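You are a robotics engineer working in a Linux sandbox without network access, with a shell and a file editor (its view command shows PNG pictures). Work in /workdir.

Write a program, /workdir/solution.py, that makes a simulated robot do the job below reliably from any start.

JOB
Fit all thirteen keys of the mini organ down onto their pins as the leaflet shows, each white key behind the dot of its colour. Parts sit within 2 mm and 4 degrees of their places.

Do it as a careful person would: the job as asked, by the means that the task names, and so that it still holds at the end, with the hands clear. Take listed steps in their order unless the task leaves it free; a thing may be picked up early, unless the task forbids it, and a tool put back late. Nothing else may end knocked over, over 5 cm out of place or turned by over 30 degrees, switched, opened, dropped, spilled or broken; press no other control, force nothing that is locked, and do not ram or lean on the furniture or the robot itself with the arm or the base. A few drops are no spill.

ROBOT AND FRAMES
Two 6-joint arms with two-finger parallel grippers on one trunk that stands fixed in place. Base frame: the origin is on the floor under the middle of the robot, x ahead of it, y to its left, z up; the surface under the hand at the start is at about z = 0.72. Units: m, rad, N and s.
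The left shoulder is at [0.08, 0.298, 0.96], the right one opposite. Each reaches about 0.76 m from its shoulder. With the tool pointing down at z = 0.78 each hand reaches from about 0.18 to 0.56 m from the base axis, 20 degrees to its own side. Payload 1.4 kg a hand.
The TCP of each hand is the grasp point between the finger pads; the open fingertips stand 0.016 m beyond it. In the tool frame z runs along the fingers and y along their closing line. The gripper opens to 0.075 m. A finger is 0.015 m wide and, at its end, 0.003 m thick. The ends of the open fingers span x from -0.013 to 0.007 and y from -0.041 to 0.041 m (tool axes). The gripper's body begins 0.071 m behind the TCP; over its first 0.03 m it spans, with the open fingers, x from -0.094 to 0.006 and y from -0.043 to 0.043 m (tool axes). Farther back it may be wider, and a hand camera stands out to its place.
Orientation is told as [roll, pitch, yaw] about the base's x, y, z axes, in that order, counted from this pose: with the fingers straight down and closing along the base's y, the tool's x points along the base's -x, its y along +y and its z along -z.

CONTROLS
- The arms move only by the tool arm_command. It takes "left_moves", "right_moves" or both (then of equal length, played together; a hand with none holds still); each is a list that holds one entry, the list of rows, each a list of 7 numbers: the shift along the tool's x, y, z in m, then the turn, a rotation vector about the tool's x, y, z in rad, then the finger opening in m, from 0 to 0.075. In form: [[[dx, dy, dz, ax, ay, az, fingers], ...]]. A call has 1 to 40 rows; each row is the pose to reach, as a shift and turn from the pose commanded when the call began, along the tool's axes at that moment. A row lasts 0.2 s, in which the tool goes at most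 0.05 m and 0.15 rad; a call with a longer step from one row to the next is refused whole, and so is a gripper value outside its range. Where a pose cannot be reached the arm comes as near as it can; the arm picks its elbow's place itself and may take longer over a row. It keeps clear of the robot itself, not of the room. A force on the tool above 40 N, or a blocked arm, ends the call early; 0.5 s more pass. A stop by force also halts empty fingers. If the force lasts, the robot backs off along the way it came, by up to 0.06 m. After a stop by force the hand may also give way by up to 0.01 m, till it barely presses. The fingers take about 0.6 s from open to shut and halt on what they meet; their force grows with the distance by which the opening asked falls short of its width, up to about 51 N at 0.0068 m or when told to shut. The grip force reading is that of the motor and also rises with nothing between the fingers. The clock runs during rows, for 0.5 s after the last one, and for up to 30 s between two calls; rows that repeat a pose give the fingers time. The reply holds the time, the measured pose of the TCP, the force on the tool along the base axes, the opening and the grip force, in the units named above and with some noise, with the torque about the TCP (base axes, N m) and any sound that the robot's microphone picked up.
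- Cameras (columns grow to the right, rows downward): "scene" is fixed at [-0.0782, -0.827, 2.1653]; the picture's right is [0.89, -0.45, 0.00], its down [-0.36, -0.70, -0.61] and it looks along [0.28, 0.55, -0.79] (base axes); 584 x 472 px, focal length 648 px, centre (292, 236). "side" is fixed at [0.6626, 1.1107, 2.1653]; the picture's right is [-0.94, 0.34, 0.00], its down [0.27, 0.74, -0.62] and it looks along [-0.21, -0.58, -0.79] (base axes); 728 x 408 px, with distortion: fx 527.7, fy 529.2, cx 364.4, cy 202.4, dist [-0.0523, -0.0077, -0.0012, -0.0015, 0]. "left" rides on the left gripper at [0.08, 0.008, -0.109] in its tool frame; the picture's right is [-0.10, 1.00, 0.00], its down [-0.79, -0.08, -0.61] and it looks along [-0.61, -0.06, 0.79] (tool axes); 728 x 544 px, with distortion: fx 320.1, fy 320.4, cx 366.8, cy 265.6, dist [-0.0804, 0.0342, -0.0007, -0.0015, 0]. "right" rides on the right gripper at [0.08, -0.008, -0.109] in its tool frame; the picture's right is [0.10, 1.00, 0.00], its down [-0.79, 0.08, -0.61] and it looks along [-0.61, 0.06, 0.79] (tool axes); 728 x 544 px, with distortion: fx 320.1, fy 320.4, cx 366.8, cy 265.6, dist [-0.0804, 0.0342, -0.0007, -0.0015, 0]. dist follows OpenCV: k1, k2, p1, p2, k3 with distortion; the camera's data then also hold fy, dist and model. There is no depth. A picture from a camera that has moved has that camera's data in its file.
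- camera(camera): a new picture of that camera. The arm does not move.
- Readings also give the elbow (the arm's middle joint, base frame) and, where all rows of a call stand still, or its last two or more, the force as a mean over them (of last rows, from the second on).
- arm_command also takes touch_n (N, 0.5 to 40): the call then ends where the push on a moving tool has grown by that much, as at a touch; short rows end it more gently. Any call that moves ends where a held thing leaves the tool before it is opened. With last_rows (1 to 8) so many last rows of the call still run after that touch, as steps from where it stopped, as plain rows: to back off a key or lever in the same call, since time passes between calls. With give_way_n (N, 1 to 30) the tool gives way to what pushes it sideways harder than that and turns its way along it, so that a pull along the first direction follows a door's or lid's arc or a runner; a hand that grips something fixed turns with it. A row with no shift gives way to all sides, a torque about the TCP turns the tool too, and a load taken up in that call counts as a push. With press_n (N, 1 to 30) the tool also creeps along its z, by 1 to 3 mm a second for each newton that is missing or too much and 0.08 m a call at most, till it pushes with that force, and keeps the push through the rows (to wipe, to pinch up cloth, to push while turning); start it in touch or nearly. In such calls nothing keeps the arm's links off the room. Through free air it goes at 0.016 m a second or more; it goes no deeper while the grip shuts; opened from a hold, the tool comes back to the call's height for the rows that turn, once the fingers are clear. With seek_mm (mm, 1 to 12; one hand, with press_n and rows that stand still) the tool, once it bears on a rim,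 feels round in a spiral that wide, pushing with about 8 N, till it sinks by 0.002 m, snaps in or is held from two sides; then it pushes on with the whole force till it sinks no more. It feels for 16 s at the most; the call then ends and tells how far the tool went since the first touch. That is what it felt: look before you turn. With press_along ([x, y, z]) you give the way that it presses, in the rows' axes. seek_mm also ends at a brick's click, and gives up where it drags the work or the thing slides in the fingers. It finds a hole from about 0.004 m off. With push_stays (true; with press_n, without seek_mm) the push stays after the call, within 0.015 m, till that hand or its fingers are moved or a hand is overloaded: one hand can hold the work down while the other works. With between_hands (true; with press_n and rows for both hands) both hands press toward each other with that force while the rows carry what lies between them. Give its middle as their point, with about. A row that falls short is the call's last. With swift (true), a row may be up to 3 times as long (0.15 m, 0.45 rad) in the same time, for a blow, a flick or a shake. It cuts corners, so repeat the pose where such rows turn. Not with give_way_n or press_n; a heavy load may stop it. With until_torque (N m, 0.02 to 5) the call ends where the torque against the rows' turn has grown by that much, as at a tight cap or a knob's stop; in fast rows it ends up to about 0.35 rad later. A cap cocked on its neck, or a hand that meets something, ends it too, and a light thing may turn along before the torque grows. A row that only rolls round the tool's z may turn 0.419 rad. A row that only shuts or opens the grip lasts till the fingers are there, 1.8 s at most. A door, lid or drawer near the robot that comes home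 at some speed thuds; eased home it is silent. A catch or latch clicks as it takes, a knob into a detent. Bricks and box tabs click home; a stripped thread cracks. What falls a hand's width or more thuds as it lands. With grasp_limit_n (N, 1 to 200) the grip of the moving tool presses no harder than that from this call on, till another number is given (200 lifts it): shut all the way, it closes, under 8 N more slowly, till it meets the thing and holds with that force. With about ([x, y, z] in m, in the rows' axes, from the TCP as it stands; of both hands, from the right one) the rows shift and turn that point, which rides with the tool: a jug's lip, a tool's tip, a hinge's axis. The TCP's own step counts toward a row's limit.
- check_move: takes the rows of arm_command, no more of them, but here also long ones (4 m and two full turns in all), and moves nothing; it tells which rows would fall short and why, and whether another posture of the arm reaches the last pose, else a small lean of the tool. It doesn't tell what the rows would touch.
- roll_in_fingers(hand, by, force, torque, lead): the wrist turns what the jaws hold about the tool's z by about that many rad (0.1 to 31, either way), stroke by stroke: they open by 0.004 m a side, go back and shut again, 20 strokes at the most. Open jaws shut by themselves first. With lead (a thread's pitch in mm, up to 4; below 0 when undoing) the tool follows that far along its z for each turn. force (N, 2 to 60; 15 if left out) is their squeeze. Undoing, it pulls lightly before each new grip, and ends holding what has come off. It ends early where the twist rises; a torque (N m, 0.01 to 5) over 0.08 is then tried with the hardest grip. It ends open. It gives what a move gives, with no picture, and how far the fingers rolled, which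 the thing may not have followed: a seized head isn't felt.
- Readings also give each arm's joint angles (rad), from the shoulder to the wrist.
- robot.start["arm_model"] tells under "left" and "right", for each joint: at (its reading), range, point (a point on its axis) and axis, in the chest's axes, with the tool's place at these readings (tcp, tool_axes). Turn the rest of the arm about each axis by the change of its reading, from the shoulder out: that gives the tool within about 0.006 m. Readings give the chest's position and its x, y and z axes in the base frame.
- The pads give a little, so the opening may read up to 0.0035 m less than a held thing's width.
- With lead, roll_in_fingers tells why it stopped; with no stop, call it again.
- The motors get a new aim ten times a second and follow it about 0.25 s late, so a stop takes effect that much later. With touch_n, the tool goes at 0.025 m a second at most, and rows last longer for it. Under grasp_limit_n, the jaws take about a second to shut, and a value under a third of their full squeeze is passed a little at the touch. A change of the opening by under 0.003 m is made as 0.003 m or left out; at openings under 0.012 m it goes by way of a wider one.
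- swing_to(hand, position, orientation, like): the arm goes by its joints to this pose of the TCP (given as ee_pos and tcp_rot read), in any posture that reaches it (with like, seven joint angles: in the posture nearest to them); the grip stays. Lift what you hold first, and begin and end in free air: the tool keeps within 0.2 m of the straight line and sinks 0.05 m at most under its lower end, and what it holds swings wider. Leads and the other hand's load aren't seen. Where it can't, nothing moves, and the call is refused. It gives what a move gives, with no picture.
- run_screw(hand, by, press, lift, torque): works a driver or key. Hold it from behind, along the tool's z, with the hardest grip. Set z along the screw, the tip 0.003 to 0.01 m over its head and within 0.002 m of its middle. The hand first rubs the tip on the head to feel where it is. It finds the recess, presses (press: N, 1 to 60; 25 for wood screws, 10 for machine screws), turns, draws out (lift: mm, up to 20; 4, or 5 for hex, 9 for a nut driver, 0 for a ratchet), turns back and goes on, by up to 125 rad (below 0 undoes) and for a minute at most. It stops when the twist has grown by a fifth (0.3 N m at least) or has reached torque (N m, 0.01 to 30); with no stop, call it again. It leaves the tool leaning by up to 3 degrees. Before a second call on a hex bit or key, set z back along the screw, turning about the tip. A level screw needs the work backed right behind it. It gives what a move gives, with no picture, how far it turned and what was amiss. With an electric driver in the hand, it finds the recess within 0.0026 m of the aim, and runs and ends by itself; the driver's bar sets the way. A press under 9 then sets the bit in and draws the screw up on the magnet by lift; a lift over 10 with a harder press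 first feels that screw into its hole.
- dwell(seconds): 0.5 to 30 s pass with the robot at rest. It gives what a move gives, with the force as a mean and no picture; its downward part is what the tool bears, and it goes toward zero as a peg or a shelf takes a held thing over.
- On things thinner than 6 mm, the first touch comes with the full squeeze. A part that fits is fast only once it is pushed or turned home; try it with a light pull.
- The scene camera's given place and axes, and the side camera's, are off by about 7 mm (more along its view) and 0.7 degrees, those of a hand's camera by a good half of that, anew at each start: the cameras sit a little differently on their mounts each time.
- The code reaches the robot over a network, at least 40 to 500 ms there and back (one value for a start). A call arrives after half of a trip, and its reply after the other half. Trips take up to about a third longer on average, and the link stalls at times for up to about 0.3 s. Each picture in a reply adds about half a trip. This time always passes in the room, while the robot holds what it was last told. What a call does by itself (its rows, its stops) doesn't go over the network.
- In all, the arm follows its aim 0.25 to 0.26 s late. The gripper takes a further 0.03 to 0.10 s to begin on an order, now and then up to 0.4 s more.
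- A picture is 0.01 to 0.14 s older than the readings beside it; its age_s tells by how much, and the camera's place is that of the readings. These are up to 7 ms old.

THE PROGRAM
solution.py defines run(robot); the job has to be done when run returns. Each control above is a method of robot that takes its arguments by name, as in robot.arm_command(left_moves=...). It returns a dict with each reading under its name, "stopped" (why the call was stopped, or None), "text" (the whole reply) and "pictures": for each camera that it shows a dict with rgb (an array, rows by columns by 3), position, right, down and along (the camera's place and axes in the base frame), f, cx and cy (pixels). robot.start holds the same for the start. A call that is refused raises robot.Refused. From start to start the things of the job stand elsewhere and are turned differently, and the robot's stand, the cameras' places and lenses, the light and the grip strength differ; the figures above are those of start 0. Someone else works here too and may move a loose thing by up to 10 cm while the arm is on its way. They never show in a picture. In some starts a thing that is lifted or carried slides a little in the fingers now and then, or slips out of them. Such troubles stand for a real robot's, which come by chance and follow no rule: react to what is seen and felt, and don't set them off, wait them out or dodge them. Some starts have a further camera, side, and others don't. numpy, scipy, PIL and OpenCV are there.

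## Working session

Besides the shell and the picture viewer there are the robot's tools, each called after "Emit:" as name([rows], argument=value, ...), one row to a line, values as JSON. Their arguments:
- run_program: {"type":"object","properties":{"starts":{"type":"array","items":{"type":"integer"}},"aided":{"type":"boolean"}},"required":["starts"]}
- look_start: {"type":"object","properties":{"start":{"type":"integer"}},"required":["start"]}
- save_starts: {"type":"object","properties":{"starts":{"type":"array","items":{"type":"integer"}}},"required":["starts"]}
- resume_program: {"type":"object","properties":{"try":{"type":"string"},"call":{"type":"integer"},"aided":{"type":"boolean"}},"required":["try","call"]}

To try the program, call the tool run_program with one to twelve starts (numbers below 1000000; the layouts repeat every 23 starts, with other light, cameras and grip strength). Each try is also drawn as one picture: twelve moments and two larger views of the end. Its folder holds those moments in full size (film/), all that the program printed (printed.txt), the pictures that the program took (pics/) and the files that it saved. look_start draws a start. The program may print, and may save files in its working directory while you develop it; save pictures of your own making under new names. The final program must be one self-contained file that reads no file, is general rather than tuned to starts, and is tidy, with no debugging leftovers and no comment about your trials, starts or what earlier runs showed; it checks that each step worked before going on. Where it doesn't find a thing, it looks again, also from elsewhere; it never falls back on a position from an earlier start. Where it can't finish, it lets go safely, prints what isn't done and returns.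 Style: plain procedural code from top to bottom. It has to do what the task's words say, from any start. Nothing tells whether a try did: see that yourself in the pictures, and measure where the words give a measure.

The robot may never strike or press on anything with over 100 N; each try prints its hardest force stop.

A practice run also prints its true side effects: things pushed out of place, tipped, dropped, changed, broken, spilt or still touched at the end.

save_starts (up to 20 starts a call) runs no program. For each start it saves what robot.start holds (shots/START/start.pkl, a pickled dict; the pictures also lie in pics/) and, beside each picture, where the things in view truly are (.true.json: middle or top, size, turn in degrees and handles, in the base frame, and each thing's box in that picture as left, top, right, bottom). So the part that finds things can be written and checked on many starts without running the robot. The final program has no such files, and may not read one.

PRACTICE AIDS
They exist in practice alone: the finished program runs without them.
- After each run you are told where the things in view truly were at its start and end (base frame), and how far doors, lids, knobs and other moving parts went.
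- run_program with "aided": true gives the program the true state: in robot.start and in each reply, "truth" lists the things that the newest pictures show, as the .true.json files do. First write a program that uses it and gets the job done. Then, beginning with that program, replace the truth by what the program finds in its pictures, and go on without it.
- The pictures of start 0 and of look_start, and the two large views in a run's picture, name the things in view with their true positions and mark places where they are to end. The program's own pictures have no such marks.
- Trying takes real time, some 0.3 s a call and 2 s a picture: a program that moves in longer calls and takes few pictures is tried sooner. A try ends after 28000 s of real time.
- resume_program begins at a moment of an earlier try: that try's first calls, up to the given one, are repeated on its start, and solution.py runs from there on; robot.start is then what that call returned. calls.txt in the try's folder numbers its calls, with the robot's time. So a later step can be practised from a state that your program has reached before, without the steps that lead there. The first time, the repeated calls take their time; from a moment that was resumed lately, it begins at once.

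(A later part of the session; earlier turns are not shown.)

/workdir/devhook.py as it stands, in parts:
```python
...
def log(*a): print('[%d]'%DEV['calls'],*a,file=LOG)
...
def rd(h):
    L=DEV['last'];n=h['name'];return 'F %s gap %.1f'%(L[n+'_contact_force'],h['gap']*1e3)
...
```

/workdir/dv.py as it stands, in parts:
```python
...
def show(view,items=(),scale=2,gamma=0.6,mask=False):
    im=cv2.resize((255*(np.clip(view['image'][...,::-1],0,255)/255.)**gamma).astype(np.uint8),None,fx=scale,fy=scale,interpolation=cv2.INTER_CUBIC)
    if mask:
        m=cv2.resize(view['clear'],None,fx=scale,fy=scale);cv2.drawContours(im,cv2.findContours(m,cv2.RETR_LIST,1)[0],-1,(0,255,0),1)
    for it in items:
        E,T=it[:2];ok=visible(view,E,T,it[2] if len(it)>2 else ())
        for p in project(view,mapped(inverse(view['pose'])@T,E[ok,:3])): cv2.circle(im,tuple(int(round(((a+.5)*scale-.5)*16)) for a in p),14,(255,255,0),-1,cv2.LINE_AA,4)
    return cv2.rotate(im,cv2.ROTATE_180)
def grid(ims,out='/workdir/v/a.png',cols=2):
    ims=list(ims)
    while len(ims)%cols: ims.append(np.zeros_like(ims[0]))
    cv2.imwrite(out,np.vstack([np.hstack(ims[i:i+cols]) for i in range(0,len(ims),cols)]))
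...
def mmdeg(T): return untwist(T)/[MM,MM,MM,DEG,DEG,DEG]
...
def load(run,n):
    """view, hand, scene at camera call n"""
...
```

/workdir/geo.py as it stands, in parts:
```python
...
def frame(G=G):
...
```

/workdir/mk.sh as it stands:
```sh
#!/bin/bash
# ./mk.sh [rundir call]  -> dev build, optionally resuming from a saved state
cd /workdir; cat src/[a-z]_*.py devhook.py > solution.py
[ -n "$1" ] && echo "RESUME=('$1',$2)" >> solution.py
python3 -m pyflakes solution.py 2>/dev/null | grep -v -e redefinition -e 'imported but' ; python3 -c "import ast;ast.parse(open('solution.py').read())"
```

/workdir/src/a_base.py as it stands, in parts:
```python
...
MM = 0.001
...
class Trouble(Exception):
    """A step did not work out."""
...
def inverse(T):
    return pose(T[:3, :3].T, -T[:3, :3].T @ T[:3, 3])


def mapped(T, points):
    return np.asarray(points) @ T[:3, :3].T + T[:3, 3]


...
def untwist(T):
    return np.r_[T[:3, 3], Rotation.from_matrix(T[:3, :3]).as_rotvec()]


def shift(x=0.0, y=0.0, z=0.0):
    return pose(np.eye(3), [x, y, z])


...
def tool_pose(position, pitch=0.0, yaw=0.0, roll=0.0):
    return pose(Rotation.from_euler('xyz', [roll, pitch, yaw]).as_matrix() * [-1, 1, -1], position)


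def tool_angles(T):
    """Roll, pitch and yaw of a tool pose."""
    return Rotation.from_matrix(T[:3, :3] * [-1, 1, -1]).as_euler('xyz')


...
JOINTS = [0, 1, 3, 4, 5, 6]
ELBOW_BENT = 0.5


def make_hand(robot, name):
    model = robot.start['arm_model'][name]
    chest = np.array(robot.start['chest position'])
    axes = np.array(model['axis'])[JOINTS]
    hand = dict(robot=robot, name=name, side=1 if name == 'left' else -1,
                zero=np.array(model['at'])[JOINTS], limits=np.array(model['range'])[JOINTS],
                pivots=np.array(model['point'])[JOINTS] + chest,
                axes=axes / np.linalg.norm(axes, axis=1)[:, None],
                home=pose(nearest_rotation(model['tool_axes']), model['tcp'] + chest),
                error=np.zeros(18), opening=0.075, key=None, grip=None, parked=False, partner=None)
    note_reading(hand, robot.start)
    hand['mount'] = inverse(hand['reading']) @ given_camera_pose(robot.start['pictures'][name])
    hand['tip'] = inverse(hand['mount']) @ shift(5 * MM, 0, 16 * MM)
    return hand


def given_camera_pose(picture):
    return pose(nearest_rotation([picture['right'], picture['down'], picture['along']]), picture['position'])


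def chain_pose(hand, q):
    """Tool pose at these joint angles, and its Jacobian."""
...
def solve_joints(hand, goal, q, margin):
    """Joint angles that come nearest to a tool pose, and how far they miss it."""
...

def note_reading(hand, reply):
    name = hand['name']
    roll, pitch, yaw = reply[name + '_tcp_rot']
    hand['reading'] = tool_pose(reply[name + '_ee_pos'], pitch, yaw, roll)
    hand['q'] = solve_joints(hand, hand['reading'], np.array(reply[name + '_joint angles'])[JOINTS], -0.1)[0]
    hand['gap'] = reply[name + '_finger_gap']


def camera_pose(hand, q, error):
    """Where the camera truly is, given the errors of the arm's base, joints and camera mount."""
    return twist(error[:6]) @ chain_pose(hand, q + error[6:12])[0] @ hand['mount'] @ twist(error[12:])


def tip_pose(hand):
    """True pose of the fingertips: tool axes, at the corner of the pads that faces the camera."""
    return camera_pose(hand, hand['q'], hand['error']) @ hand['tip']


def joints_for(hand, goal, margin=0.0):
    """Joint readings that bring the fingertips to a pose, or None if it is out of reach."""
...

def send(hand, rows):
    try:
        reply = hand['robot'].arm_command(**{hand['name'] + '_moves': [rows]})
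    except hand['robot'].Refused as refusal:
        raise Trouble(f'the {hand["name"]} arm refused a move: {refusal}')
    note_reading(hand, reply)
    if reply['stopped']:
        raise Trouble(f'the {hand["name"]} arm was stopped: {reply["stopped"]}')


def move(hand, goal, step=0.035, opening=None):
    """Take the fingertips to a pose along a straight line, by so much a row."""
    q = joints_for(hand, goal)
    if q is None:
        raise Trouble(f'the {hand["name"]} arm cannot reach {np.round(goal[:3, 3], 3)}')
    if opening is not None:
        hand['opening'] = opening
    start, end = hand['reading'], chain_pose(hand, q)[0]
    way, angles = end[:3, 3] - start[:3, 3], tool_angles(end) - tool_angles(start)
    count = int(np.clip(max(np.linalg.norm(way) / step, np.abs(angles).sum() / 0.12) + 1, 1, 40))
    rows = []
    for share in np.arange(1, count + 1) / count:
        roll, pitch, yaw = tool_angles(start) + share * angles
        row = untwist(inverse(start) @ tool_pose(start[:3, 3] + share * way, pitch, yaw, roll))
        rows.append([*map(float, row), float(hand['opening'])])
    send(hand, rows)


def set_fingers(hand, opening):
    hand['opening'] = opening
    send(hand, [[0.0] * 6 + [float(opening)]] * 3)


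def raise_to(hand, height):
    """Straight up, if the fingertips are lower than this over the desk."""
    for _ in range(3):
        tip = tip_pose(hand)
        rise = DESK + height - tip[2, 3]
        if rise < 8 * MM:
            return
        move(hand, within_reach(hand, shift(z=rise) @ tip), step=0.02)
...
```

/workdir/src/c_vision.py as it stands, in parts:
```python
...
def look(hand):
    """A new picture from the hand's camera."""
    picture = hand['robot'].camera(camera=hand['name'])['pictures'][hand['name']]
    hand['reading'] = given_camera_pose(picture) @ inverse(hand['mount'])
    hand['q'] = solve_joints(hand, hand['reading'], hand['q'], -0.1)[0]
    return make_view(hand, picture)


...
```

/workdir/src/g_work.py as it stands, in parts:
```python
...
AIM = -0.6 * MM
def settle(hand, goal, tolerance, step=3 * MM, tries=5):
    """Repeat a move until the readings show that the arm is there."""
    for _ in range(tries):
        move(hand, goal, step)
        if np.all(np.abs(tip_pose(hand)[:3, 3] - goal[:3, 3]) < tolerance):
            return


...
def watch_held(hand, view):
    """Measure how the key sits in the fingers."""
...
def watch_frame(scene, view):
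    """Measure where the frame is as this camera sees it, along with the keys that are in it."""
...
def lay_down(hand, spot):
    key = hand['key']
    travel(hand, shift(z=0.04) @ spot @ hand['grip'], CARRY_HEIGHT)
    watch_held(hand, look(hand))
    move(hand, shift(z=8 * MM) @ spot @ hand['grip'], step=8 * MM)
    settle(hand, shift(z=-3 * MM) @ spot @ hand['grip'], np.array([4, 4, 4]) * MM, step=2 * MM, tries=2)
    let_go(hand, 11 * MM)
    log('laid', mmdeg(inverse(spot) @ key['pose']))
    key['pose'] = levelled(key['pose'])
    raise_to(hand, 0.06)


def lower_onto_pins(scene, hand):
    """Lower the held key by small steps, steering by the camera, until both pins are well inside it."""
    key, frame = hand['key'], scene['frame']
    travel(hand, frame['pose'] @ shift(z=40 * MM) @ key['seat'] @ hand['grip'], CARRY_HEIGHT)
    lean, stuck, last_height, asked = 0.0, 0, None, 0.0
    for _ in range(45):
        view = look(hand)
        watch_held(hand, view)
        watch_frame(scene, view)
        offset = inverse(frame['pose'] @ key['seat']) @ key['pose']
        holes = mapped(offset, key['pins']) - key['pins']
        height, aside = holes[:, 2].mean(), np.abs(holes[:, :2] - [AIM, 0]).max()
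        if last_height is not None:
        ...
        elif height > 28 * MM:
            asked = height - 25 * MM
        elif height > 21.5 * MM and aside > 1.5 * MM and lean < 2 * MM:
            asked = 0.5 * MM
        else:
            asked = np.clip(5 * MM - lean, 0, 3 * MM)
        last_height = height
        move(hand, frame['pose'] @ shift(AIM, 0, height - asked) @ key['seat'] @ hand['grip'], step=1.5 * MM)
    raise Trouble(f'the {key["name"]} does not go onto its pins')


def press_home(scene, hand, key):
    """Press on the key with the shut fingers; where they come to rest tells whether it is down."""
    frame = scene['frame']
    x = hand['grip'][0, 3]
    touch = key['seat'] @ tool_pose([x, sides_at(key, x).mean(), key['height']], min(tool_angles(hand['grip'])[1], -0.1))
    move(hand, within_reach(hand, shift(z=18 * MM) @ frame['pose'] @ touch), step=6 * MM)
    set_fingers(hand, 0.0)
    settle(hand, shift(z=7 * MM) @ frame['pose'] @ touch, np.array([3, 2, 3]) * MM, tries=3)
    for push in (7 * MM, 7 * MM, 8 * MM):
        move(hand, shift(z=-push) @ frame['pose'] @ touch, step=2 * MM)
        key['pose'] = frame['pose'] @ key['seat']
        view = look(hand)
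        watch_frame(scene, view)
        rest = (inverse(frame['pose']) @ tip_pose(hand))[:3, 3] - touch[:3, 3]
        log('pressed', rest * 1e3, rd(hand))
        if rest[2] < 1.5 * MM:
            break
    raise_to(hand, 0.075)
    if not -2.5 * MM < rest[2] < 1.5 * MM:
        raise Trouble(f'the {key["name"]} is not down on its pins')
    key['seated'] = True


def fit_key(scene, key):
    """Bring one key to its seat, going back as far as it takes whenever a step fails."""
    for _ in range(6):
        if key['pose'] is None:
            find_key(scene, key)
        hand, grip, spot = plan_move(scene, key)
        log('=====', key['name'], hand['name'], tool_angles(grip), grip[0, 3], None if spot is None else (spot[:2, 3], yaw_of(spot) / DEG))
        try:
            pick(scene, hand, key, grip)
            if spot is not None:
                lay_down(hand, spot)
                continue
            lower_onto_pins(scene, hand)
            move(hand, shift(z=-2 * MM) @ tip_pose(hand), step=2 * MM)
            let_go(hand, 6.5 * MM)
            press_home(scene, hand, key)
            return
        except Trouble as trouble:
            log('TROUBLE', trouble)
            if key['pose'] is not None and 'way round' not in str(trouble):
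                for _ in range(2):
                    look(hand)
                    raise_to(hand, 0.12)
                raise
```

```bash
cd /workdir
python3 - <<'E'
s=open('src/a_base.py').read()
s=s.replace('''ELBOW_BENT = 0.5
''','''ELBOW_BENT = 0.5
# How far friction keeps each motor behind its aim, and how far its gears let the arm lag behind the motor.
FRICTION = np.array([2.4, 6.0, 3.2, 3.2, 2.6, 2.6]) / 1000
BACKLASH = np.array([2.5, 0, 0, 0, 0, 0]) / 1000
''')
s=s.replace('''parked=False, partner=None)
    note_reading(hand, robot.start)
''','''parked=False, partner=None)
    hand['q'] = hand['zero']
    note_reading(hand, robot.start)
    hand['aim'], hand['slack'] = hand['motors'], np.zeros(6)
''')
s=s.replace("hand['mount'] = inverse(hand['reading']) @","hand['mount'] = inverse(chain_pose(hand, hand['motors'])[0]) @")
a=s.index('def note_reading');b=s.index('def camera_pose')
s=s[:a]+'''def note_tool_pose(hand, T, guess):
    """Keep the angles of the motors, and those of the joints that they drive."""
    hand['motors'] = solve_joints(hand, T, guess, -0.1)[0]
    hand['q'] = np.clip(hand['q'], hand['motors'] - BACKLASH, hand['motors'] + BACKLASH)


def note_reading(hand, reply):
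    name = hand['name']
    roll, pitch, yaw = reply[name + '_tcp_rot']
    note_tool_pose(hand, tool_pose(reply[name + '_ee_pos'], pitch, yaw, roll), np.array(reply[name + '_joint angles'])[JOINTS])
    hand['gap'] = reply[name + '_finger_gap']


'''+s[b:]
a=s.index('def send');b=s.index('def set_fingers')
s=s[:a]+'''def send(hand, rows):
    try:
        reply = hand['robot'].arm_command(**{hand['name'] + '_moves': [rows]})
    except hand['robot'].Refused as refusal:
        raise Trouble(f'the {hand["name"]} arm refused a move: {refusal}')
    note_reading(hand, reply)
    if reply['stopped']:
        hand['aim'], hand['slack'] = hand['motors'], np.zeros(6)
        raise Trouble(f'the {hand["name"]} arm was stopped: {reply["stopped"]}')


def straight_line(start, end, step):
    way, angles = end[:3, 3] - start[:3, 3], tool_angles(end) - tool_angles(start)
    count = int(np.clip(max(np.linalg.norm(way) / step, np.abs(angles).sum() / 0.11) + 1, 1, 36))
    poses = []
    for share in np.arange(1, count + 1) / count:
        roll, pitch, yaw = tool_angles(start) + share * angles
        poses.append(tool_pose(start[:3, 3] + share * way, pitch, yaw, roll))
    return poses


def move(hand, *goals, step=0.035, opening=None, touching=False):
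    """Take the fingertips through poses along straight lines, by so much a row.

    Each joint is aimed ahead by its friction and backlash. Unless the hand may be touching something,
    where it ends up corrects what its aim is taken to be."""
    path = [chain_pose(hand, hand['q'])[0]]
    for goal in goals:
        q = joints_for(hand, goal)
        if q is None:
            raise Trouble(f'the {hand["name"]} arm cannot reach {np.round(goal[:3, 3], 3)}')
        path += straight_line(path[-1], chain_pose(hand, q)[0], step)
    if opening is not None:
        hand['opening'] = opening
    origin, rows = inverse(chain_pose(hand, hand['aim'])[0]), []
    q, slack, expected = hand['q'], hand['slack'], hand['motors']
    for T in path[1:]:
        q, before = solve_joints(hand, T, q, 0.02)[0], q
        slack = np.clip(slack + 2000 * (q - before), -1, 1)
        aim = q + slack * (FRICTION + BACKLASH)
        expected = np.clip(expected, aim - FRICTION, aim + FRICTION)
        rows.append([*map(float, untwist(origin @ chain_pose(hand, aim)[0])), float(hand['opening'])])
    send(hand, rows)
    log('      move', (tip_pose(hand)[:3, 3] - goals[-1][:3, 3]) * 1e3, 'inno', (hand['motors'] - expected) * 1e3, 'slack', slack, 'T' if touching else '')
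    hand['aim'], hand['slack'] = aim + (0 if touching else 0.4) * (hand['motors'] - expected), slack


'''+s[b:]
open('src/a_base.py','w').write(s)
s=open('src/c_vision.py').read()
s=s.replace('''    hand['reading'] = given_camera_pose(picture) @ inverse(hand['mount'])
    hand['q'] = solve_joints(hand, hand['reading'], hand['q'], -0.1)[0]
''','''    note_tool_pose(hand, given_camera_pose(picture) @ inverse(hand['mount']), hand['motors'])
''')
open('src/c_vision.py','w').write(s)
s=open('src/g_work.py').read()
s=s.replace("        move(hand, goal, step)\n","        move(hand, goal, step=step)\n")
s=s.replace('''    move(hand, shift(z=8 * MM) @ spot @ hand['grip'], step=8 * MM)
    settle(hand, shift(z=-3 * MM) @ spot @ hand['grip'], np.array([4, 4, 4]) * MM, step=2 * MM, tries=2)
''','''    move(hand, shift(z=8 * MM) @ spot @ hand['grip'], step=8 * MM)
    move(hand, shift(z=-4 * MM) @ spot @ hand['grip'], step=2 * MM, touching=True)
''')
a=s.index("    lean, stuck, last_height");b=s.index("    raise Trouble(f'the {key[\"name\"]} does not go onto")
s=s[:a]+'''    asked, blocked = 40 * MM, 0
    for _ in range(30):
        view = look(hand)
        watch_held(hand, view)
        watch_frame(scene, view)
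        offset = inverse(frame['pose'] @ key['seat']) @ key['pose']
        holes = mapped(offset, key['pins']) - key['pins']
        height, aside = holes[:, 2].mean(), np.abs(holes[:, :2] - [AIM, 0]).max()
        log('    key at', mmdeg(offset), 'asked %.1f' % (asked * 1e3), rd(hand))
        if holes[:, 2].max() < 10 * MM:
            return
        blocked = blocked + 1 if height > asked + 3 * MM and asked < 24 * MM else 0
        if blocked > 3 or height > 30 * MM or (height > 22.5 * MM and aside > 1.3 * MM):
            heights = [max(height, 26 * MM), 26 * MM]
        else:
            heights = [height + 0.5 * MM, max(height - 6.5 * MM, 6 * MM)]
        asked = heights[-1]
        goals = [frame['pose'] @ shift(AIM, 0, z) @ key['seat'] @ hand['grip'] for z in heights]
        move(hand, *goals, step=(4 if height > 30 * MM else 1.7) * MM, touching=asked < 24 * MM)
'''+s[b:]
s=s.replace("for push in (7 * MM, 7 * MM, 8 * MM):\n        move(hand, shift(z=-push) @ frame['pose'] @ touch, step=2 * MM)","for push in (6 * MM, 12 * MM, 20 * MM):\n        move(hand, shift(z=-push) @ frame['pose'] @ touch, step=2 * MM, touching=True)")
s=s.replace("            move(hand, shift(z=-2 * MM) @ tip_pose(hand), step=2 * MM)\n","")
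open('src/g_work.py','w').write(s)
E
./mk.sh
```

```text
(no output)
```

Emit:
run_program(starts=[8], aided=true)

```text
start 8: the program ran to its end; ended at 696 s after 400 calls; force stops 1, the hardest at 40 N; side effects: none; picture: runs/018_start8/film.png
truly, at the start (base frame, m): red-dot key middle [0.302, 0.312, 0.73], turned -104.0 degrees; orange-dot key middle [0.481, -0.107, 0.73], turned -81.0 degrees; yellow-dot key middle [0.504, 0.251, 0.73], turned -89.0 degrees; green-dot key middle [0.253, -0.209, 0.73], turned -92.0 degrees; blue-dot key middle [0.297, -0.123, 0.73], turned -92.0 degrees; purple-dot key middle [0.483, 0.31, 0.73], turned -99.0 degrees; pink-dot key middle [0.443, -0.183, 0.73], turned -84.0 degrees; black-dot key middle [0.246, 0.21, 0.73], turned -83.0 degrees; sharp key middle [0.235, 0.154, 0.736], turned -95.0 degrees; sharp key middle [0.243, 0.088, 0.736], turned -92.0 degrees; sharp key middle [0.21, 0.046, 0.736], turned -82.0 degrees; sharp key middle [0.228, 0.0, 0.736], turned -96.0 degrees; sharp key middle [0.211, -0.062, 0.736], turned -87.0 degrees; key frame middle [0.422, 0.05, 0.736], turned -90.0 degrees; leaflet middle [0.689, -0.001, 0.853], turned -92.0 degrees; badge box middle [0.363, 0.455, 0.728], turned 7.0 degrees
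truly, at the end (base frame, m): red-dot key middle [0.405, 0.133, 0.746], turned -90.0 degrees; orange-dot key middle [0.406, 0.109, 0.746], turned -90.0 degrees; yellow-dot key middle [0.406, 0.085, 0.746], turned -90.0 degrees; green-dot key middle [0.253, -0.209, 0.73], turned -92.0 degrees; blue-dot key middle [0.405, 0.038, 0.746], turned -90.0 degrees; purple-dot key middle [0.406, 0.015, 0.746], turned -90.0 degrees; pink-dot key middle [0.406, -0.009, 0.746], turned -90.0 degrees; black-dot key middle [0.247, 0.195, 0.73], turned -78.0 degrees; sharp key middle [0.235, 0.154, 0.736], turned -95.0 degrees; sharp key middle [0.243, 0.088, 0.736], turned -92.0 degrees; sharp key middle [0.21, 0.046, 0.736], turned -82.0 degrees; sharp key middle [0.228, 0.0, 0.736], turned -96.0 degrees; sharp key middle [0.211, -0.062, 0.736], turned -87.0 degrees; album tin middle [0.248, 0.455, 0.728], turned -6.0 degrees; badge box middle [0.363, 0.455, 0.728], turned 7.0 degrees; brown mailer right inner wall middle [0.323, 0.581, 0.721], turned to 0.0 degrees (shut 90.0, open 0.0)
truly, parts that move: brown mailer right inner wall turns from 90 (shut) to 0 (open) degrees: 0 at the start, 0 to 0 on the way, 0 at the end
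Not done: the left arm was stopped: stopped in row 1 (left hand): the force on the tool passed its limit at 40 N (the readings are from after the stop); the commanded pose is now the measured one
```

```bash
cd /workdir && grep -v -e '\] held' -e '\] frame' -e '  move ' -e ' cal ' -e survey runs/018_start8/log.txt | cut -c1-150
```

```text
[62] STATE red-dot key 106s
[62] ===== red-dot key left [0. 0. 0.] -0.011 None
[65] resight red-dot key True 1.00 111 [0.59 0.27 0.38 0.02 0.19 0.05]
[67] resight red-dot key True 0.98 109 [-0.47  0.21  0.27  0.01  0.02  0.13]
[69] at grip [-0.59 -0.85 -0.38 -0.34  0.44  0.17]
[70] shut F [1.0, -0.2, -0.1] gap 12.0
[74]     key at [-0.68 -0.49 40.05  0.01  0.81  0.02] asked 40.0 F [-0.2, -1.0, -0.5] gap 12.0
[76]     key at [ 0.23 -0.56 26.11 -0.05  0.19 -0.06] asked 26.0 F [0.7, 0.2, 0.6] gap 12.0
[78]     key at [-0.49 -1.41 19.91  0.17 -0.22 -0.23] asked 19.6 F [0.3, -0.3, 0.9] gap 12.0
[80]     key at [-0.21  0.19 14.12  0.17  0.    0.07] asked 13.4 F [-0.9, -0.3, 0.2] gap 12.0
[82]     key at [-0.1   0.34 10.29 -0.08 -0.18  0.24] asked 7.6 F [-0.2, 0.5, 1.7] gap 12.0
[84]     key at [-0.98 -0.13  6.21 -0.    0.02 -0.11] asked 6.0 F [1.7, -0.5, -0.2] gap 12.0
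[90] pressed [-0.13 -0.3   0.36] F [0.8, 0.1, 3.2] gap 0.0
[91] STATE orange-dot key 140s
[91] ===== orange-dot key right [ 0.   -0.25  0.  ] -0.011 None
[96] resight orange-dot key True 1.00 114 [ 0.78 -0.37  0.7   0.01 -0.04 -0.09]
[98] resight orange-dot key True 1.00 114 [-0.66  0.54 -0.18  0.    0.    0.04]
[101] at grip [ 0.23  1.16 -0.42  0.23 -0.08  0.11]
[102] shut F [0.7, 0.3, -0.9] gap 13.0
[106]     key at [-4.37 -2.29 32.04 -0.79  0.9  -0.2 ] asked 40.0 F [-2.6, -3.5, -0.3] gap 13.0
[108]     key at [-0.44 -2.05 22.02 -0.32  0.09 -0.12] asked 26.0 F [1.9, 1.8, -0.4] gap 13.0
[110]     key at [ 1.11  0.14 16.81  0.12 -0.41  0.01] asked 15.5 F [1.6, 1.4, 0.2] gap 13.0
[112]     key at [ 1.68  1.18 16.02  0.42 -1.06 -0.06] asked 10.3 F [-0.5, 0.4, 0.7] gap 13.0
[114]     key at [ 2.94  0.55 16.68  0.46 -0.53 -0.  ] asked 9.6 F [-1.4, -1.0, -0.2] gap 13.0
[116]     key at [ 2.24 -0.13 16.83  0.28 -0.39 -0.14] asked 10.2 F [-3.0, -5.8, 0.7] gap 13.0
[118]     key at [ 2.36  0.51 16.23  0.27 -0.9  -0.19] asked 10.4 F [0.7, 0.7, 2.7] gap 13.0
[120]     key at [ 1.12  0.32 25.34 -0.02 -0.39  0.19] asked 26.0 F [-1.3, -0.9, -0.7] gap 13.0
[122]     key at [-0.52 -0.76 25.77 -0.21 -0.06  0.08] asked 26.0 F [1.1, 2.0, -0.5] gap 13.0
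[124]     key at [-1.28 -1.49 17.37 -0.27  0.03 -0.03] asked 19.3 F [1.0, 1.8, 0.8] gap 13.0
[126]     key at [ 0.95  1.08 16.81  0.21 -0.44 -0.03] asked 10.9 F [0.8, -0.6, 1.9] gap 13.0
[128]     key at [ 0.54  0.63 14.58  0.18 -0.4  -0.01] asked 10.3 F [-0.7, -0.6, 0.4] gap 13.0
[130]     key at [ 0.09  0.44 12.58 -0.06 -0.05 -0.  ] asked 8.1 F [2.0, 2.9, 0.6] gap 13.0
[132]     key at [-0.5  -0.01  6.81  0.12 -0.09  0.01] asked 6.1 F [1.1, 1.1, 0.5] gap 13.0
[138] pressed [-0.03  1.08  0.09] F [-0.6, -1.0, 3.0] gap 0.0
[139] STATE yellow-dot key 200s
[139] ===== yellow-dot key left [0. 0. 0.] -0.011 None
[144] resight yellow-dot key True 1.00 111 [ 0.72  0.39  0.51 -0.   -0.05  0.18]
[146] resight yellow-dot key True 1.00 111 [-0.15  0.2   0.2  -0.01  0.02  0.03]
[148] at grip [-0.08 -0.71 -0.13 -0.19 -0.1  -0.08]
[149] shut F [0.1, -0.5, -0.2] gap 11.8
[153]     key at [-0.   -1.1  42.39  0.08  0.2   0.06] asked 40.0 F [-0.2, 0.1, 1.2] gap 11.8
[155]     key at [-0.41  0.65 25.02  0.01  0.27  0.11] asked 26.0 F [0.3, 0.2, 0.2] gap 11.8
[157]     key at [-1.22  0.46 17.16 -0.03  0.1  -0.05] asked 18.5 F [0.0, -1.3, 0.1] gap 11.8
[159]     key at [-0.31 -0.23 11.13 -0.03  0.15 -0.06] asked 10.7 F [0.6, 0.5, -0.1] gap 11.8
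[161]     key at [-0.59 -0.36  5.74 -0.14  0.03 -0.04] asked 6.0 F [-0.8, 0.1, 1.3] gap 11.8
[167] pressed [ 1.72 -0.16 -0.08] F [1.2, 0.7, 4.7] gap 0.0
[168] STATE green-dot key 234s
[168] ===== green-dot key right [ 0.   -0.05  0.  ] -0.011 None
[173] resight green-dot key True 0.95 105 [ 1.68 -0.44 -0.58  0.01  0.15  0.02]
[175] resight green-dot key True 0.79 88 [-0.   -0.14 -0.48  0.    0.03 -0.02]
[185] at grip [ 0.63 -0.09 12.56 -0.03 -0.06  0.16]
[186] shut F [0.4, -0.6, 0.0] gap 0.0
[187] TROUBLE the fingers missed the green-dot key
[190] ===== green-dot key right [ 0.   -0.05  0.  ] -0.011 None
[193] resight green-dot key True 0.95 105 [ 2.28  0.33 -0.65  0.    0.15  0.09]
[195] resight green-dot key True 0.74 82 [-0.4  -0.12 -0.33  0.    0.04  0.11]
[205] at grip [-5.08 -2.41 11.82 -0.36  0.37  0.16]
[206] shut F [0.4, -1.2, 0.4] gap 0.0
[207] TROUBLE the fingers missed the green-dot key
[210] ===== green-dot key right [ 0.   -0.05  0.  ] -0.011 None
[213] resight green-dot key True 0.90 100 [ 2.46 -0.03 -0.48 -0.    0.12  0.08]
[215] resight green-dot key True 0.78 87 [-0.28  0.04 -0.38  0.    0.05  0.04]
[225] at grip [-1.17 -0.79 11.95 -0.17  0.3  -0.01]
[226] shut F [0.5, 0.3, -0.7] gap 0.0
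[227] TROUBLE the fingers missed the green-dot key
[230] ===== green-dot key right [ 0.   -0.05  0.  ] -0.011 None
[233] resight green-dot key True 0.92 102 [ 2.2   0.26 -0.8   0.    0.08  0.05]
[235] resight green-dot key True 0.78 87 [-0.18 -0.34 -0.54  0.01  0.04  0.05]
[245] at grip [ 0.15  0.27 12.3  -0.2   0.11 -0.38]
[246] shut F [0.1, -0.2, -0.2] gap 0.0
[247] TROUBLE the fingers missed the green-dot key
[250] ===== green-dot key right [ 0.   -0.05  0.  ] -0.011 None
[253] resight green-dot key True 1.00 111 [ 1.73  0.2  -0.35  0.01  0.26  0.04]
[255] resight green-dot key True 0.75 83 [ 0.14 -0.15 -0.53  0.    0.02 -0.02]
[265] at grip [-1.5  -1.01 11.43 -0.12  0.08 -0.13]
[266] shut F [-0.3, -0.7, 0.0] gap 0.0
[267] TROUBLE the fingers missed the green-dot key
[270] ===== green-dot key right [ 0.   -0.05  0.  ] -0.011 None
[273] resight green-dot key True 1.00 111 [ 1.73  0.34 -0.48 -0.01  0.29  0.01]
[275] resight green-dot key True 0.79 88 [-0.05  0.02 -0.41  0.    0.01  0.03]
[285] at grip [-3.9  -1.47 11.2  -0.18  0.36  0.24]
[286] shut F [0.3, 0.0, 0.9] gap 0.0
[287] TROUBLE the fingers missed the green-dot key
[287] STATE blue-dot key 343s
[287] ===== blue-dot key left [0. 0. 0.] -0.011 None
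[292] resight blue-dot key True 1.00 114 [ 2.59  1.24  1.29 -0.02  0.2   0.36]
[294] resight blue-dot key True 0.91 104 [-1.08 -0.56  0.31 -0.01  0.07 -0.17]
[296] at grip [-0.87 -0.44  0.18  0.04  0.05 -0.13]
[297] shut F [-0.1, -0.5, 1.0] gap 10.6
[301]     key at [ 1.26  0.75 41.2  -0.07  0.59  0.32] asked 40.0 F [1.6, -1.8, 0.0] gap 10.6
[303]     key at [-2.2  -1.33 26.91 -0.01 -0.01 -0.12] asked 26.0 F [0.7, 0.8, 0.5] gap 10.6
[305]     key at [-2.01  0.72 24.98  0.02  0.05 -0.24] asked 26.0 F [0.1, -0.2, -1.3] gap 10.6
[307]     key at [-1.88  0.73 25.05 -0.03  0.02 -0.02] asked 26.0 F [-0.5, 0.1, 0.3] gap 10.6
[309]     key at [-1.48  1.66 18.56  0.19  0.35  0.12] asked 18.5 F [-1.2, 0.0, 0.6] gap 10.6
[311]     key at [-0.75 -0.5  12.82  0.11  0.04 -0.13] asked 12.0 F [0.7, -0.5, -0.2] gap 10.6
[313]     key at [-0.8   0.18  8.62 -0.02 -0.01  0.03] asked 6.3 F [-0.7, -0.8, 0.0] gap 10.6
[319] pressed [-1.92 -0.56  0.13] F [-1.7, 2.0, 2.0] gap 0.0
[320] STATE purple-dot key 385s
[320] ===== purple-dot key left [0. 0. 0.] -0.011 None
[323] resight purple-dot key True 1.00 114 [0.12 0.54 0.05 0.02 0.11 0.19]
[325] resight purple-dot key True 0.99 113 [-0.34  0.49 -0.06  0.   -0.    0.02]
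[327] at grip [-1.3   0.47  0.13 -0.2   0.32  0.02]
[328] shut F [-0.2, -0.4, -0.6] gap 10.4
[332]     key at [-1.14  1.7  39.66  0.08  0.5  -0.05] asked 40.0 F [-2.5, 1.1, -0.6] gap 10.4
[334]     key at [-1.63  0.04 24.82  0.32  0.19  0.11] asked 26.0 F [-1.1, 0.2, -1.0] gap 10.4
[336]     key at [-0.63 -0.62 18.15  0.22  0.03 -0.03] asked 18.3 F [-0.5, 0.9, -0.6] gap 10.4
[338]     key at [-0.96 -0.68 12.13 -0.09 -0.15 -0.07] asked 11.6 F [-2.6, 0.7, 0.1] gap 10.4
[340]     key at [-1.   -0.37  6.91  0.05 -0.13 -0.02] asked 6.0 F [-0.9, 0.3, 0.8] gap 10.4
[346] pressed [ 0.83 -0.98  0.3 ] F [-0.3, 0.0, 2.9] gap 0.0
[347] STATE pink-dot key 429s
[347] ===== pink-dot key right [0. 0. 0.] -0.011 None
[352] resight pink-dot key True 0.98 109 [ 1.57 -2.31  1.05  0.    0.07  0.01]
[354] resight pink-dot key True 1.00 111 [ 0.    0.02 -0.21 -0.01  0.   -0.  ]
[358] at grip [-0.2   0.2  -0.16  0.09  0.07 -0.01]
[359] shut F [-0.6, 0.5, -0.3] gap 11.8
[363]     key at [-1.03  0.32 39.83 -0.26  0.19 -0.19] asked 40.0 F [-1.5, -0.4, -0.3] gap 11.8
[365]     key at [-1.09 -0.68 26.45 -0.02 -0.07 -0.16] asked 26.0 F [0.0, -1.7, 0.1] gap 11.8
[367]     key at [-0.87 -0.2  21.94  0.06 -0.14 -0.16] asked 20.0 F [-0.8, -0.4, 0.2] gap 11.8
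[369]     key at [-0.47  0.19 17.31  0.08 -0.18 -0.14] asked 15.5 F [0.1, -0.1, 0.4] gap 11.8
[371]     key at [-0.41  0.27 12.66  0.04 -0.16 -0.14] asked 10.8 F [0.8, -0.5, -0.1] gap 11.8
[373]     key at [-0.39 -0.06  6.46 -0.12 -0.16  0.02] asked 6.2 F [0.6, 0.0, 0.0] gap 11.8
[379] pressed [-0.97 -0.66  0.6 ] F [-0.8, -0.2, 3.6] gap 0.0
[380] STATE black-dot key 482s
[380] ===== black-dot key left [0. 0. 0.] -0.011 None
[385] resight black-dot key True 0.93 100 [ 0.43  0.19  0.06 -0.03  0.36  0.04]
[387] resight black-dot key True 0.85 92 [-0.82  0.17  0.52 -0.02  0.11 -0.02]
[394] at grip [ 0.04  0.29  4.72  0.13  0.12 -0.  ]
[395] STOP stopped in row 1 (left hand): the force on the tool passed its limit at 40 N (the readings are from after the stop); the commanded pose is 
[395] TROUBLE the left arm was stopped: stopped in row 1 (left hand): the force on the tool passed its limit at 40 N (the readings are from after the 
[400] END 6 seated 503s
```

```bash
cd /workdir && awk -F'[][]' '($2>=174 && $2<=188)||($2>=386)' runs/018_start8/log.txt | cut -c1-260; python3 - <<'E'
from dv import *
grid([show(load(18,n)[0],scale=1) for n in (173,175,387,396)])
v,h,sc=load(18,175);print(h['q'],chain_pose(h,h['q'])[0][:3,3],[ (t['name'],t['centre']) for t in sc['truth'] if 'green' in t['name']])
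E
```

```text
[174]       move [ 0.37  0.12 -0.06] inno [-1.14 -0.45  0.7  -2.01 -0.22  3.25] slack [-1.  1.  1. -1. -1. -1.] 
[175] resight green-dot key True 0.79 88 [-0.   -0.14 -0.48  0.    0.03 -0.02]
[176]       move [ 0.52 -0.18  3.62] inno [  1.64 -15.39  -3.34  17.23   1.59  -0.09] slack [ 0.42  1.    1.   -1.   -1.   -1.  ] 
[177]       move [ 0.52 -0.18  3.62] inno [ -1.21 -15.36  -3.37  17.22   1.59   0.  ] slack [ 1.    1.    1.   -1.   -1.   -0.82] 
[178]       move [ 0.44 -0.22  3.62] inno [ -1.03 -15.61  -3.    17.11   1.6    0.18] slack [ 1.    1.    1.   -1.   -1.   -0.64] 
[179]       move [ 0.44 -0.22  3.62] inno [ -1.03 -15.61  -3.    17.11   1.6    0.  ] slack [ 1.    1.    1.   -1.   -1.   -0.82] 
[180]       move [ 0.19 -0.19  3.46] inno [ -2.22 -13.87  -3.87  18.01   0.65  -1.02] slack [ 1.  1.  1. -1. -1. -1.] 
[181]       move [ 0.19 -0.19 11.96] inno [ -2.68 -50.11 -10.5   60.89   0.63  -1.48] slack [ 1.  1.  1. -1. -1.  1.] 
[182]       move [-0.15 -0.3  11.98] inno [ -5.86 -50.32 -10.05  61.51   0.1   -2.62] slack [ 1.  1.  1. -1. -1.  1.] 
[183]       move [ 0.81  0.1  12.58] inno [ -3.05 -54.58  -9.33  59.7    0.47  -2.04] slack [ 1.  1.  1. -1. -1.  1.] 
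[184]       move [ 0.38 -0.44 12.08] inno [ -2.63 -48.94 -12.84  63.74   1.84  -3.36] slack [ 1.  1.  1. -1. -1.  1.] 
[185]       move [ 0.65 -0.14 12.54] inno [ -4.12 -51.96 -12.11  63.36   0.82  -3.95] slack [ 1.  1.  1. -1. -1.  1.] 
[185] at grip [ 0.63 -0.09 12.56 -0.03 -0.06  0.16]
[186] shut F [0.4, -0.6, 0.0] gap 0.0
[187] TROUBLE the fingers missed the green-dot key
[188]       move [ 3.   -0.12  6.34] inno [ -7.19 -12.39 -18.59  24.3   -3.08 -12.5 ] slack [-1. -1. -1.  1. -1. -1.] 
[386]       move [-1.14  0.75 -0.83] inno [-2.43  0.18  5.99 -5.28 -0.56  2.08] slack [-1.  1.  1. -1. -1.  1.] 
[387] resight black-dot key True 0.85 92 [-0.82  0.17  0.52 -0.02  0.11 -0.02]
[388]       move [-3.07  1.43  0.35] inno [-0.37 -3.41  5.48  6.26  0.66  0.58] slack [ 1.  1.  1. -1. -1. -1.] 
[389]       move [ 1.83 -0.06  0.2 ] inno [-0.31  2.17 -5.83  1.34  1.18 -8.46] slack [ 1.  1. -1. -1. -1. -1.] 
[390]       move [0.09 0.27 4.74] inno [ -0.63 -18.01  -6.26  27.25   1.05  -0.73] slack [ 1.  1.  1. -1. -1.  1.] 
[391]       move [0.09 0.27 4.74] inno [ -0.63 -18.01  -6.26  27.25   1.05  -0.73] slack [ 1.  1.  1. -1. -1.  1.] 
[392]       move [0.09 0.27 4.74] inno [ -0.63 -18.01  -6.26  27.25   1.05  -0.73] slack [ 1.  1.  1. -1. -1.  1.] 
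[393]       move [0.09 0.27 4.74] inno [ -0.63 -18.01  -6.26  27.25   1.06  -0.73] slack [ 1.  1.  1. -1. -1.  1.] 
[394]       move [0.09 0.27 4.74] inno [ -0.63 -18.01  -6.26  27.25   1.06  -0.73] slack [ 1.  1.  1. -1. -1.  1.] 
[394] at grip [ 0.04  0.29  4.72  0.13  0.12 -0.  ]
[395] STOP stopped in row 1 (left hand): the force on the tool passed its limit at 40 N (the readings are from after the stop); the commanded pose is now the measured one
[395] TROUBLE the left arm was stopped: stopped in row 1 (left hand): the force on the tool passed its limit at 40 N (the readings are from after the stop); the commanded pose is now the measured one
[397]       move [-1.26  0.33 -0.97] inno [ 1.96  2.43  2.95 -0.65  1.21  0.39] slack [-1.   -1.   -1.    1.    0.18 -1.  ] 
[399]       move [-2.8  -1.05 -1.48] inno [ 6.56 -3.18 11.28  0.56  8.25  3.27] slack [-1.  1. -1.  1.  1. -1.] 
[400]       move [-0.85  1.39 -1.65] inno [  2.86  -9.87  15.2  -10.98  -2.32   4.89] slack [-1.  1. -1.  1. -1. -1.] 
[400] END 6 seated 503s
[0.44 0.24 2.52 0.28 1.6  0.44] [ 0.25 -0.2   0.77] [('green-dot key', [0.253, -0.209, 0.73])]
```

View /workdir/v/a.png

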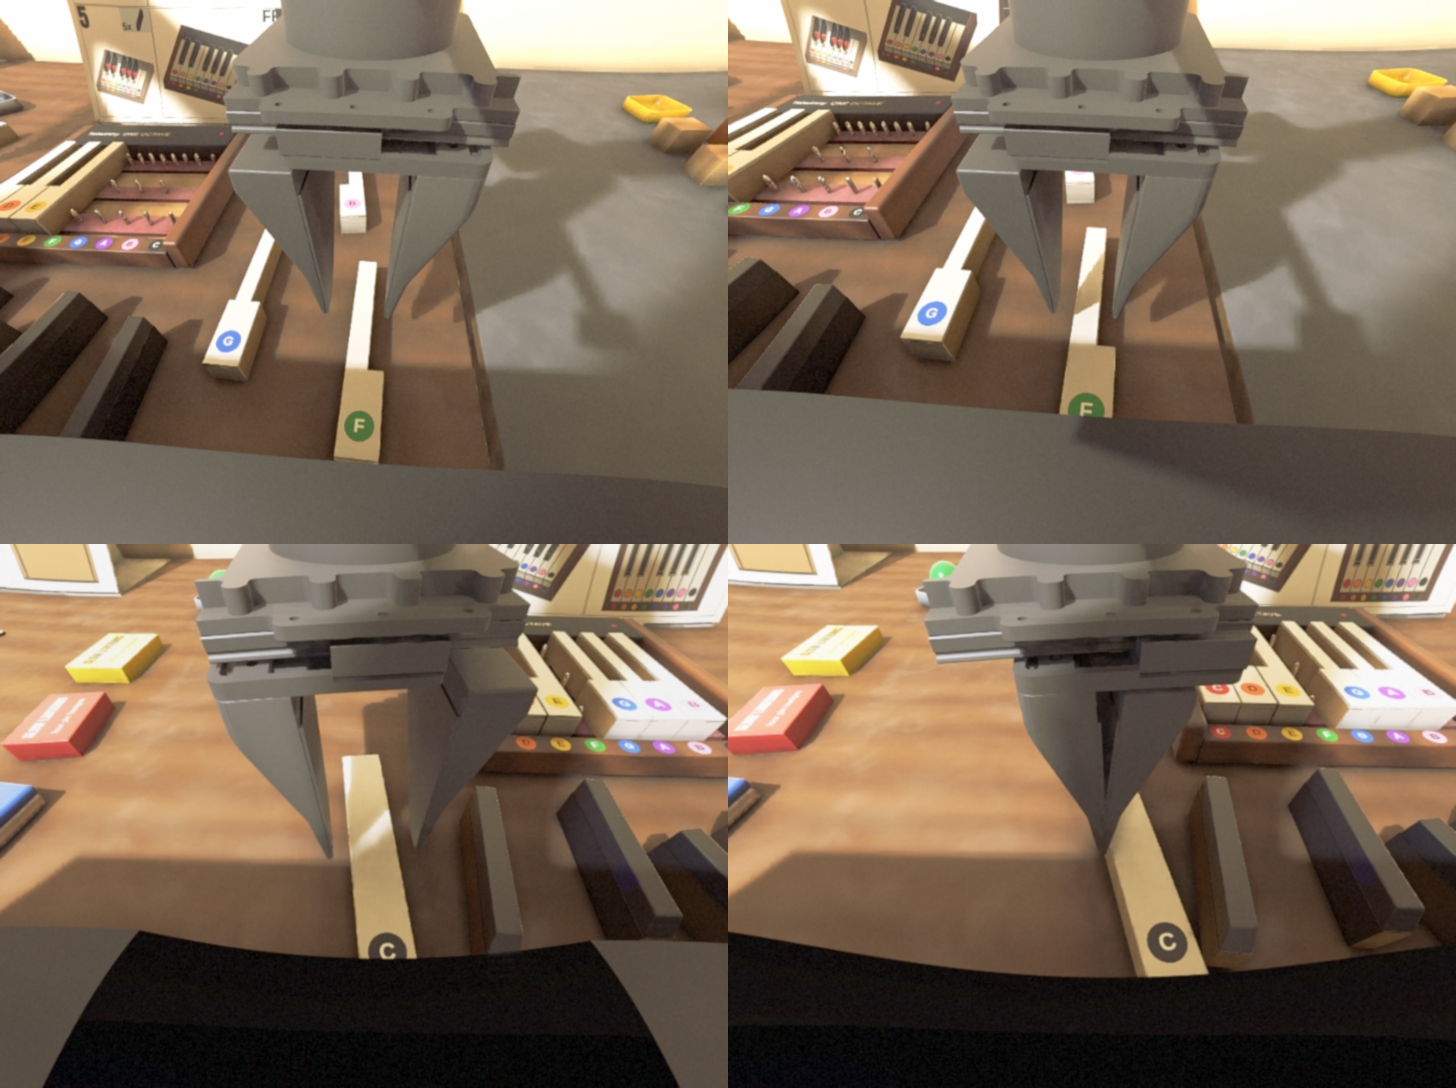

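View /workdir/runs/018_start8/film.png

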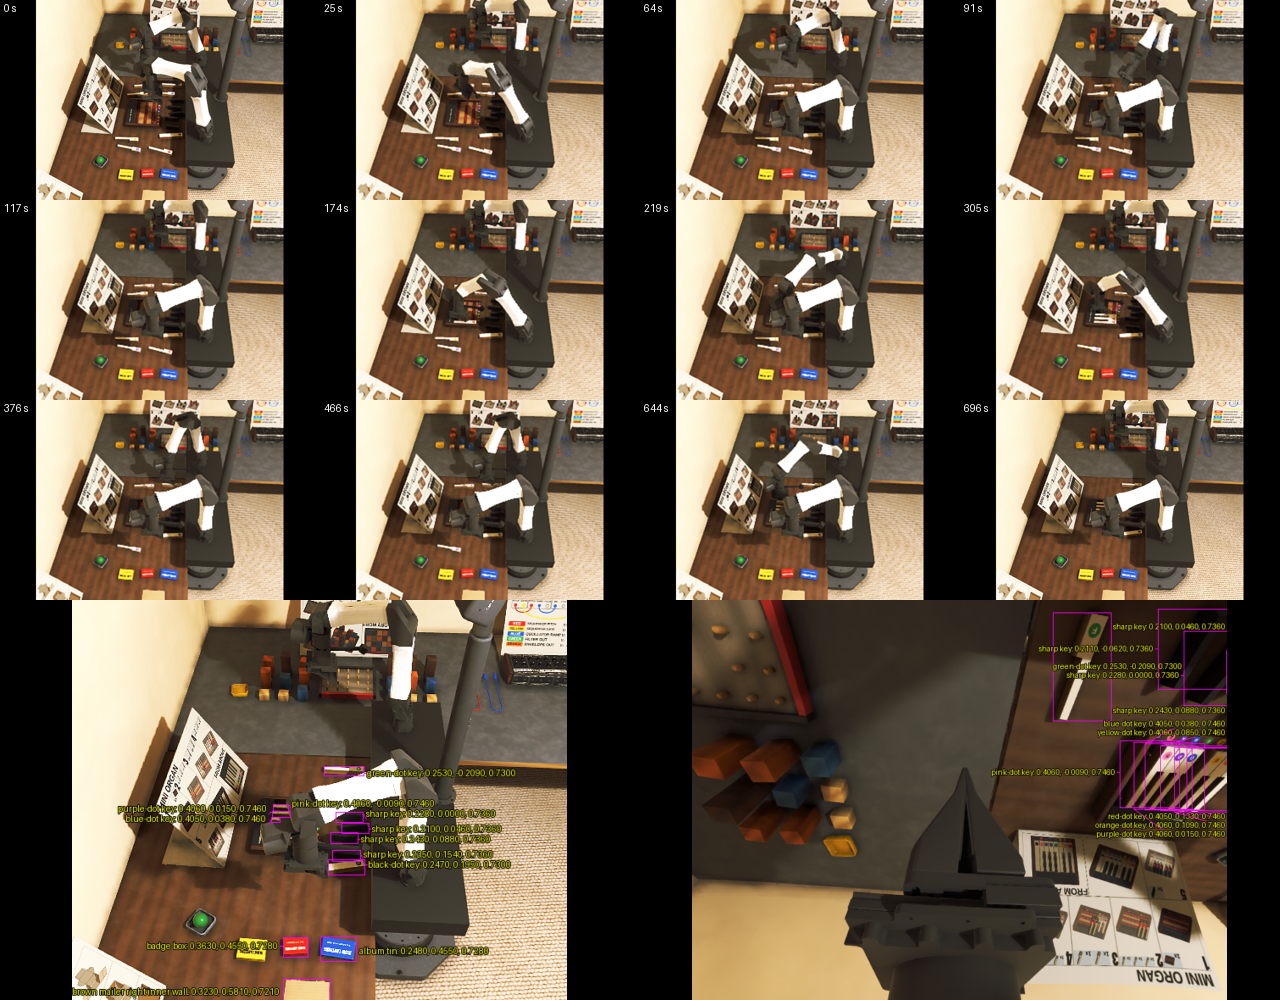

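```bash
cd /workdir && git add -A >/dev/null && git commit -qm "pipeline with play compensation" && cat src/a_base.py src/b_shapes.py src/c_vision.py > solution.py && cat >> solution.py <<'E'
import pickle
def run(robot):
    L=open('log.txt','w');out=[]
    for name,s in (('left',1),('right',-1)): robot.swing_to(hand=name,position=[.27,.38*s,.97],orientation=[0,0,0])
    C=tool_pose([.27,.38,.97]);first=True
    def ok(T):
        nonlocal first
        above=shift(z=.2)@T
        r=robot.check_move(left_moves=[[[*map(float,untwist(inverse(C)@X)),0.03] for X in (above,T)]])
        out.append((T,r['text']))
        return r
    for x in (.30,.25,.22,.18): 
        r=ok(tool_pose([x,.2,.75]));print(x,{k:v for k,v in r.items() if k!='pictures'},file=L)
E
```

```text
bash: git: command not found
```

Emit:
run_program(starts=[8], aided=true)

```text
start 8: the program ran to its end; ended at 651 s after 375 calls; force stops 0; side effects: none; picture: runs/019_start8/film.png
truly, at the start (base frame, m): red-dot key middle [0.302, 0.312, 0.73], turned -104.0 degrees; orange-dot key middle [0.481, -0.107, 0.73], turned -81.0 degrees; yellow-dot key middle [0.504, 0.251, 0.73], turned -89.0 degrees; green-dot key middle [0.253, -0.209, 0.73], turned -92.0 degrees; blue-dot key middle [0.297, -0.123, 0.73], turned -92.0 degrees; purple-dot key middle [0.483, 0.31, 0.73], turned -99.0 degrees; pink-dot key middle [0.443, -0.183, 0.73], turned -84.0 degrees; black-dot key middle [0.246, 0.21, 0.73], turned -83.0 degrees; sharp key middle [0.235, 0.154, 0.736], turned -95.0 degrees; sharp key middle [0.243, 0.088, 0.736], turned -92.0 degrees; sharp key middle [0.21, 0.046, 0.736], turned -82.0 degrees; sharp key middle [0.228, 0.0, 0.736], turned -96.0 degrees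; sharp key middle [0.211, -0.062, 0.736], turned -87.0 degrees; key frame middle [0.422, 0.05, 0.736], turned -90.0 degrees; leaflet middle [0.689, -0.001, 0.853], turned -92.0 degrees; badge box middle [0.363, 0.455, 0.728], turned 7.0 degrees
truly, at the end (base frame, m): red-dot key middle [0.406, 0.132, 0.746], turned -90.0 degrees; orange-dot key middle [0.405, 0.109, 0.746], turned -90.0 degrees; yellow-dot key middle [0.406, 0.085, 0.746], turned -90.0 degrees; green-dot key middle [0.253, -0.209, 0.73], turned -92.0 degrees; blue-dot key middle [0.406, 0.038, 0.746], turned -90.0 degrees; purple-dot key middle [0.406, 0.015, 0.746], turned -90.0 degrees; pink-dot key middle [0.405, -0.009, 0.746], turned -90.0 degrees; black-dot key middle [0.245, 0.215, 0.73], turned -84.0 degrees; sharp key middle [0.235, 0.154, 0.736], turned -95.0 degrees; sharp key middle [0.243, 0.088, 0.736], turned -92.0 degrees; sharp key middle [0.21, 0.046, 0.736], turned -82.0 degrees; sharp key middle [0.228, 0.0, 0.736], turned -96.0 degrees; sharp key middle [0.211, -0.062, 0.736], turned -87.0 degrees; album tin middle [0.248, 0.455, 0.728], turned -6.0 degrees; badge box middle [0.363, 0.455, 0.728], turned 7.0 degrees; brown mailer right inner wall middle [0.323, 0.581, 0.721], turned to 0.0 degrees (shut 90.0, open 0.0)
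truly, parts that move: brown mailer right inner wall turns from 90 (shut) to 0 (open) degrees: 0 at the start, 0 to 0 on the way, 0 at the end
Not done: the left arm was stopped: stopped in row 2 (left hand): the held thing left the tool; the commanded pose is now the measured one
```

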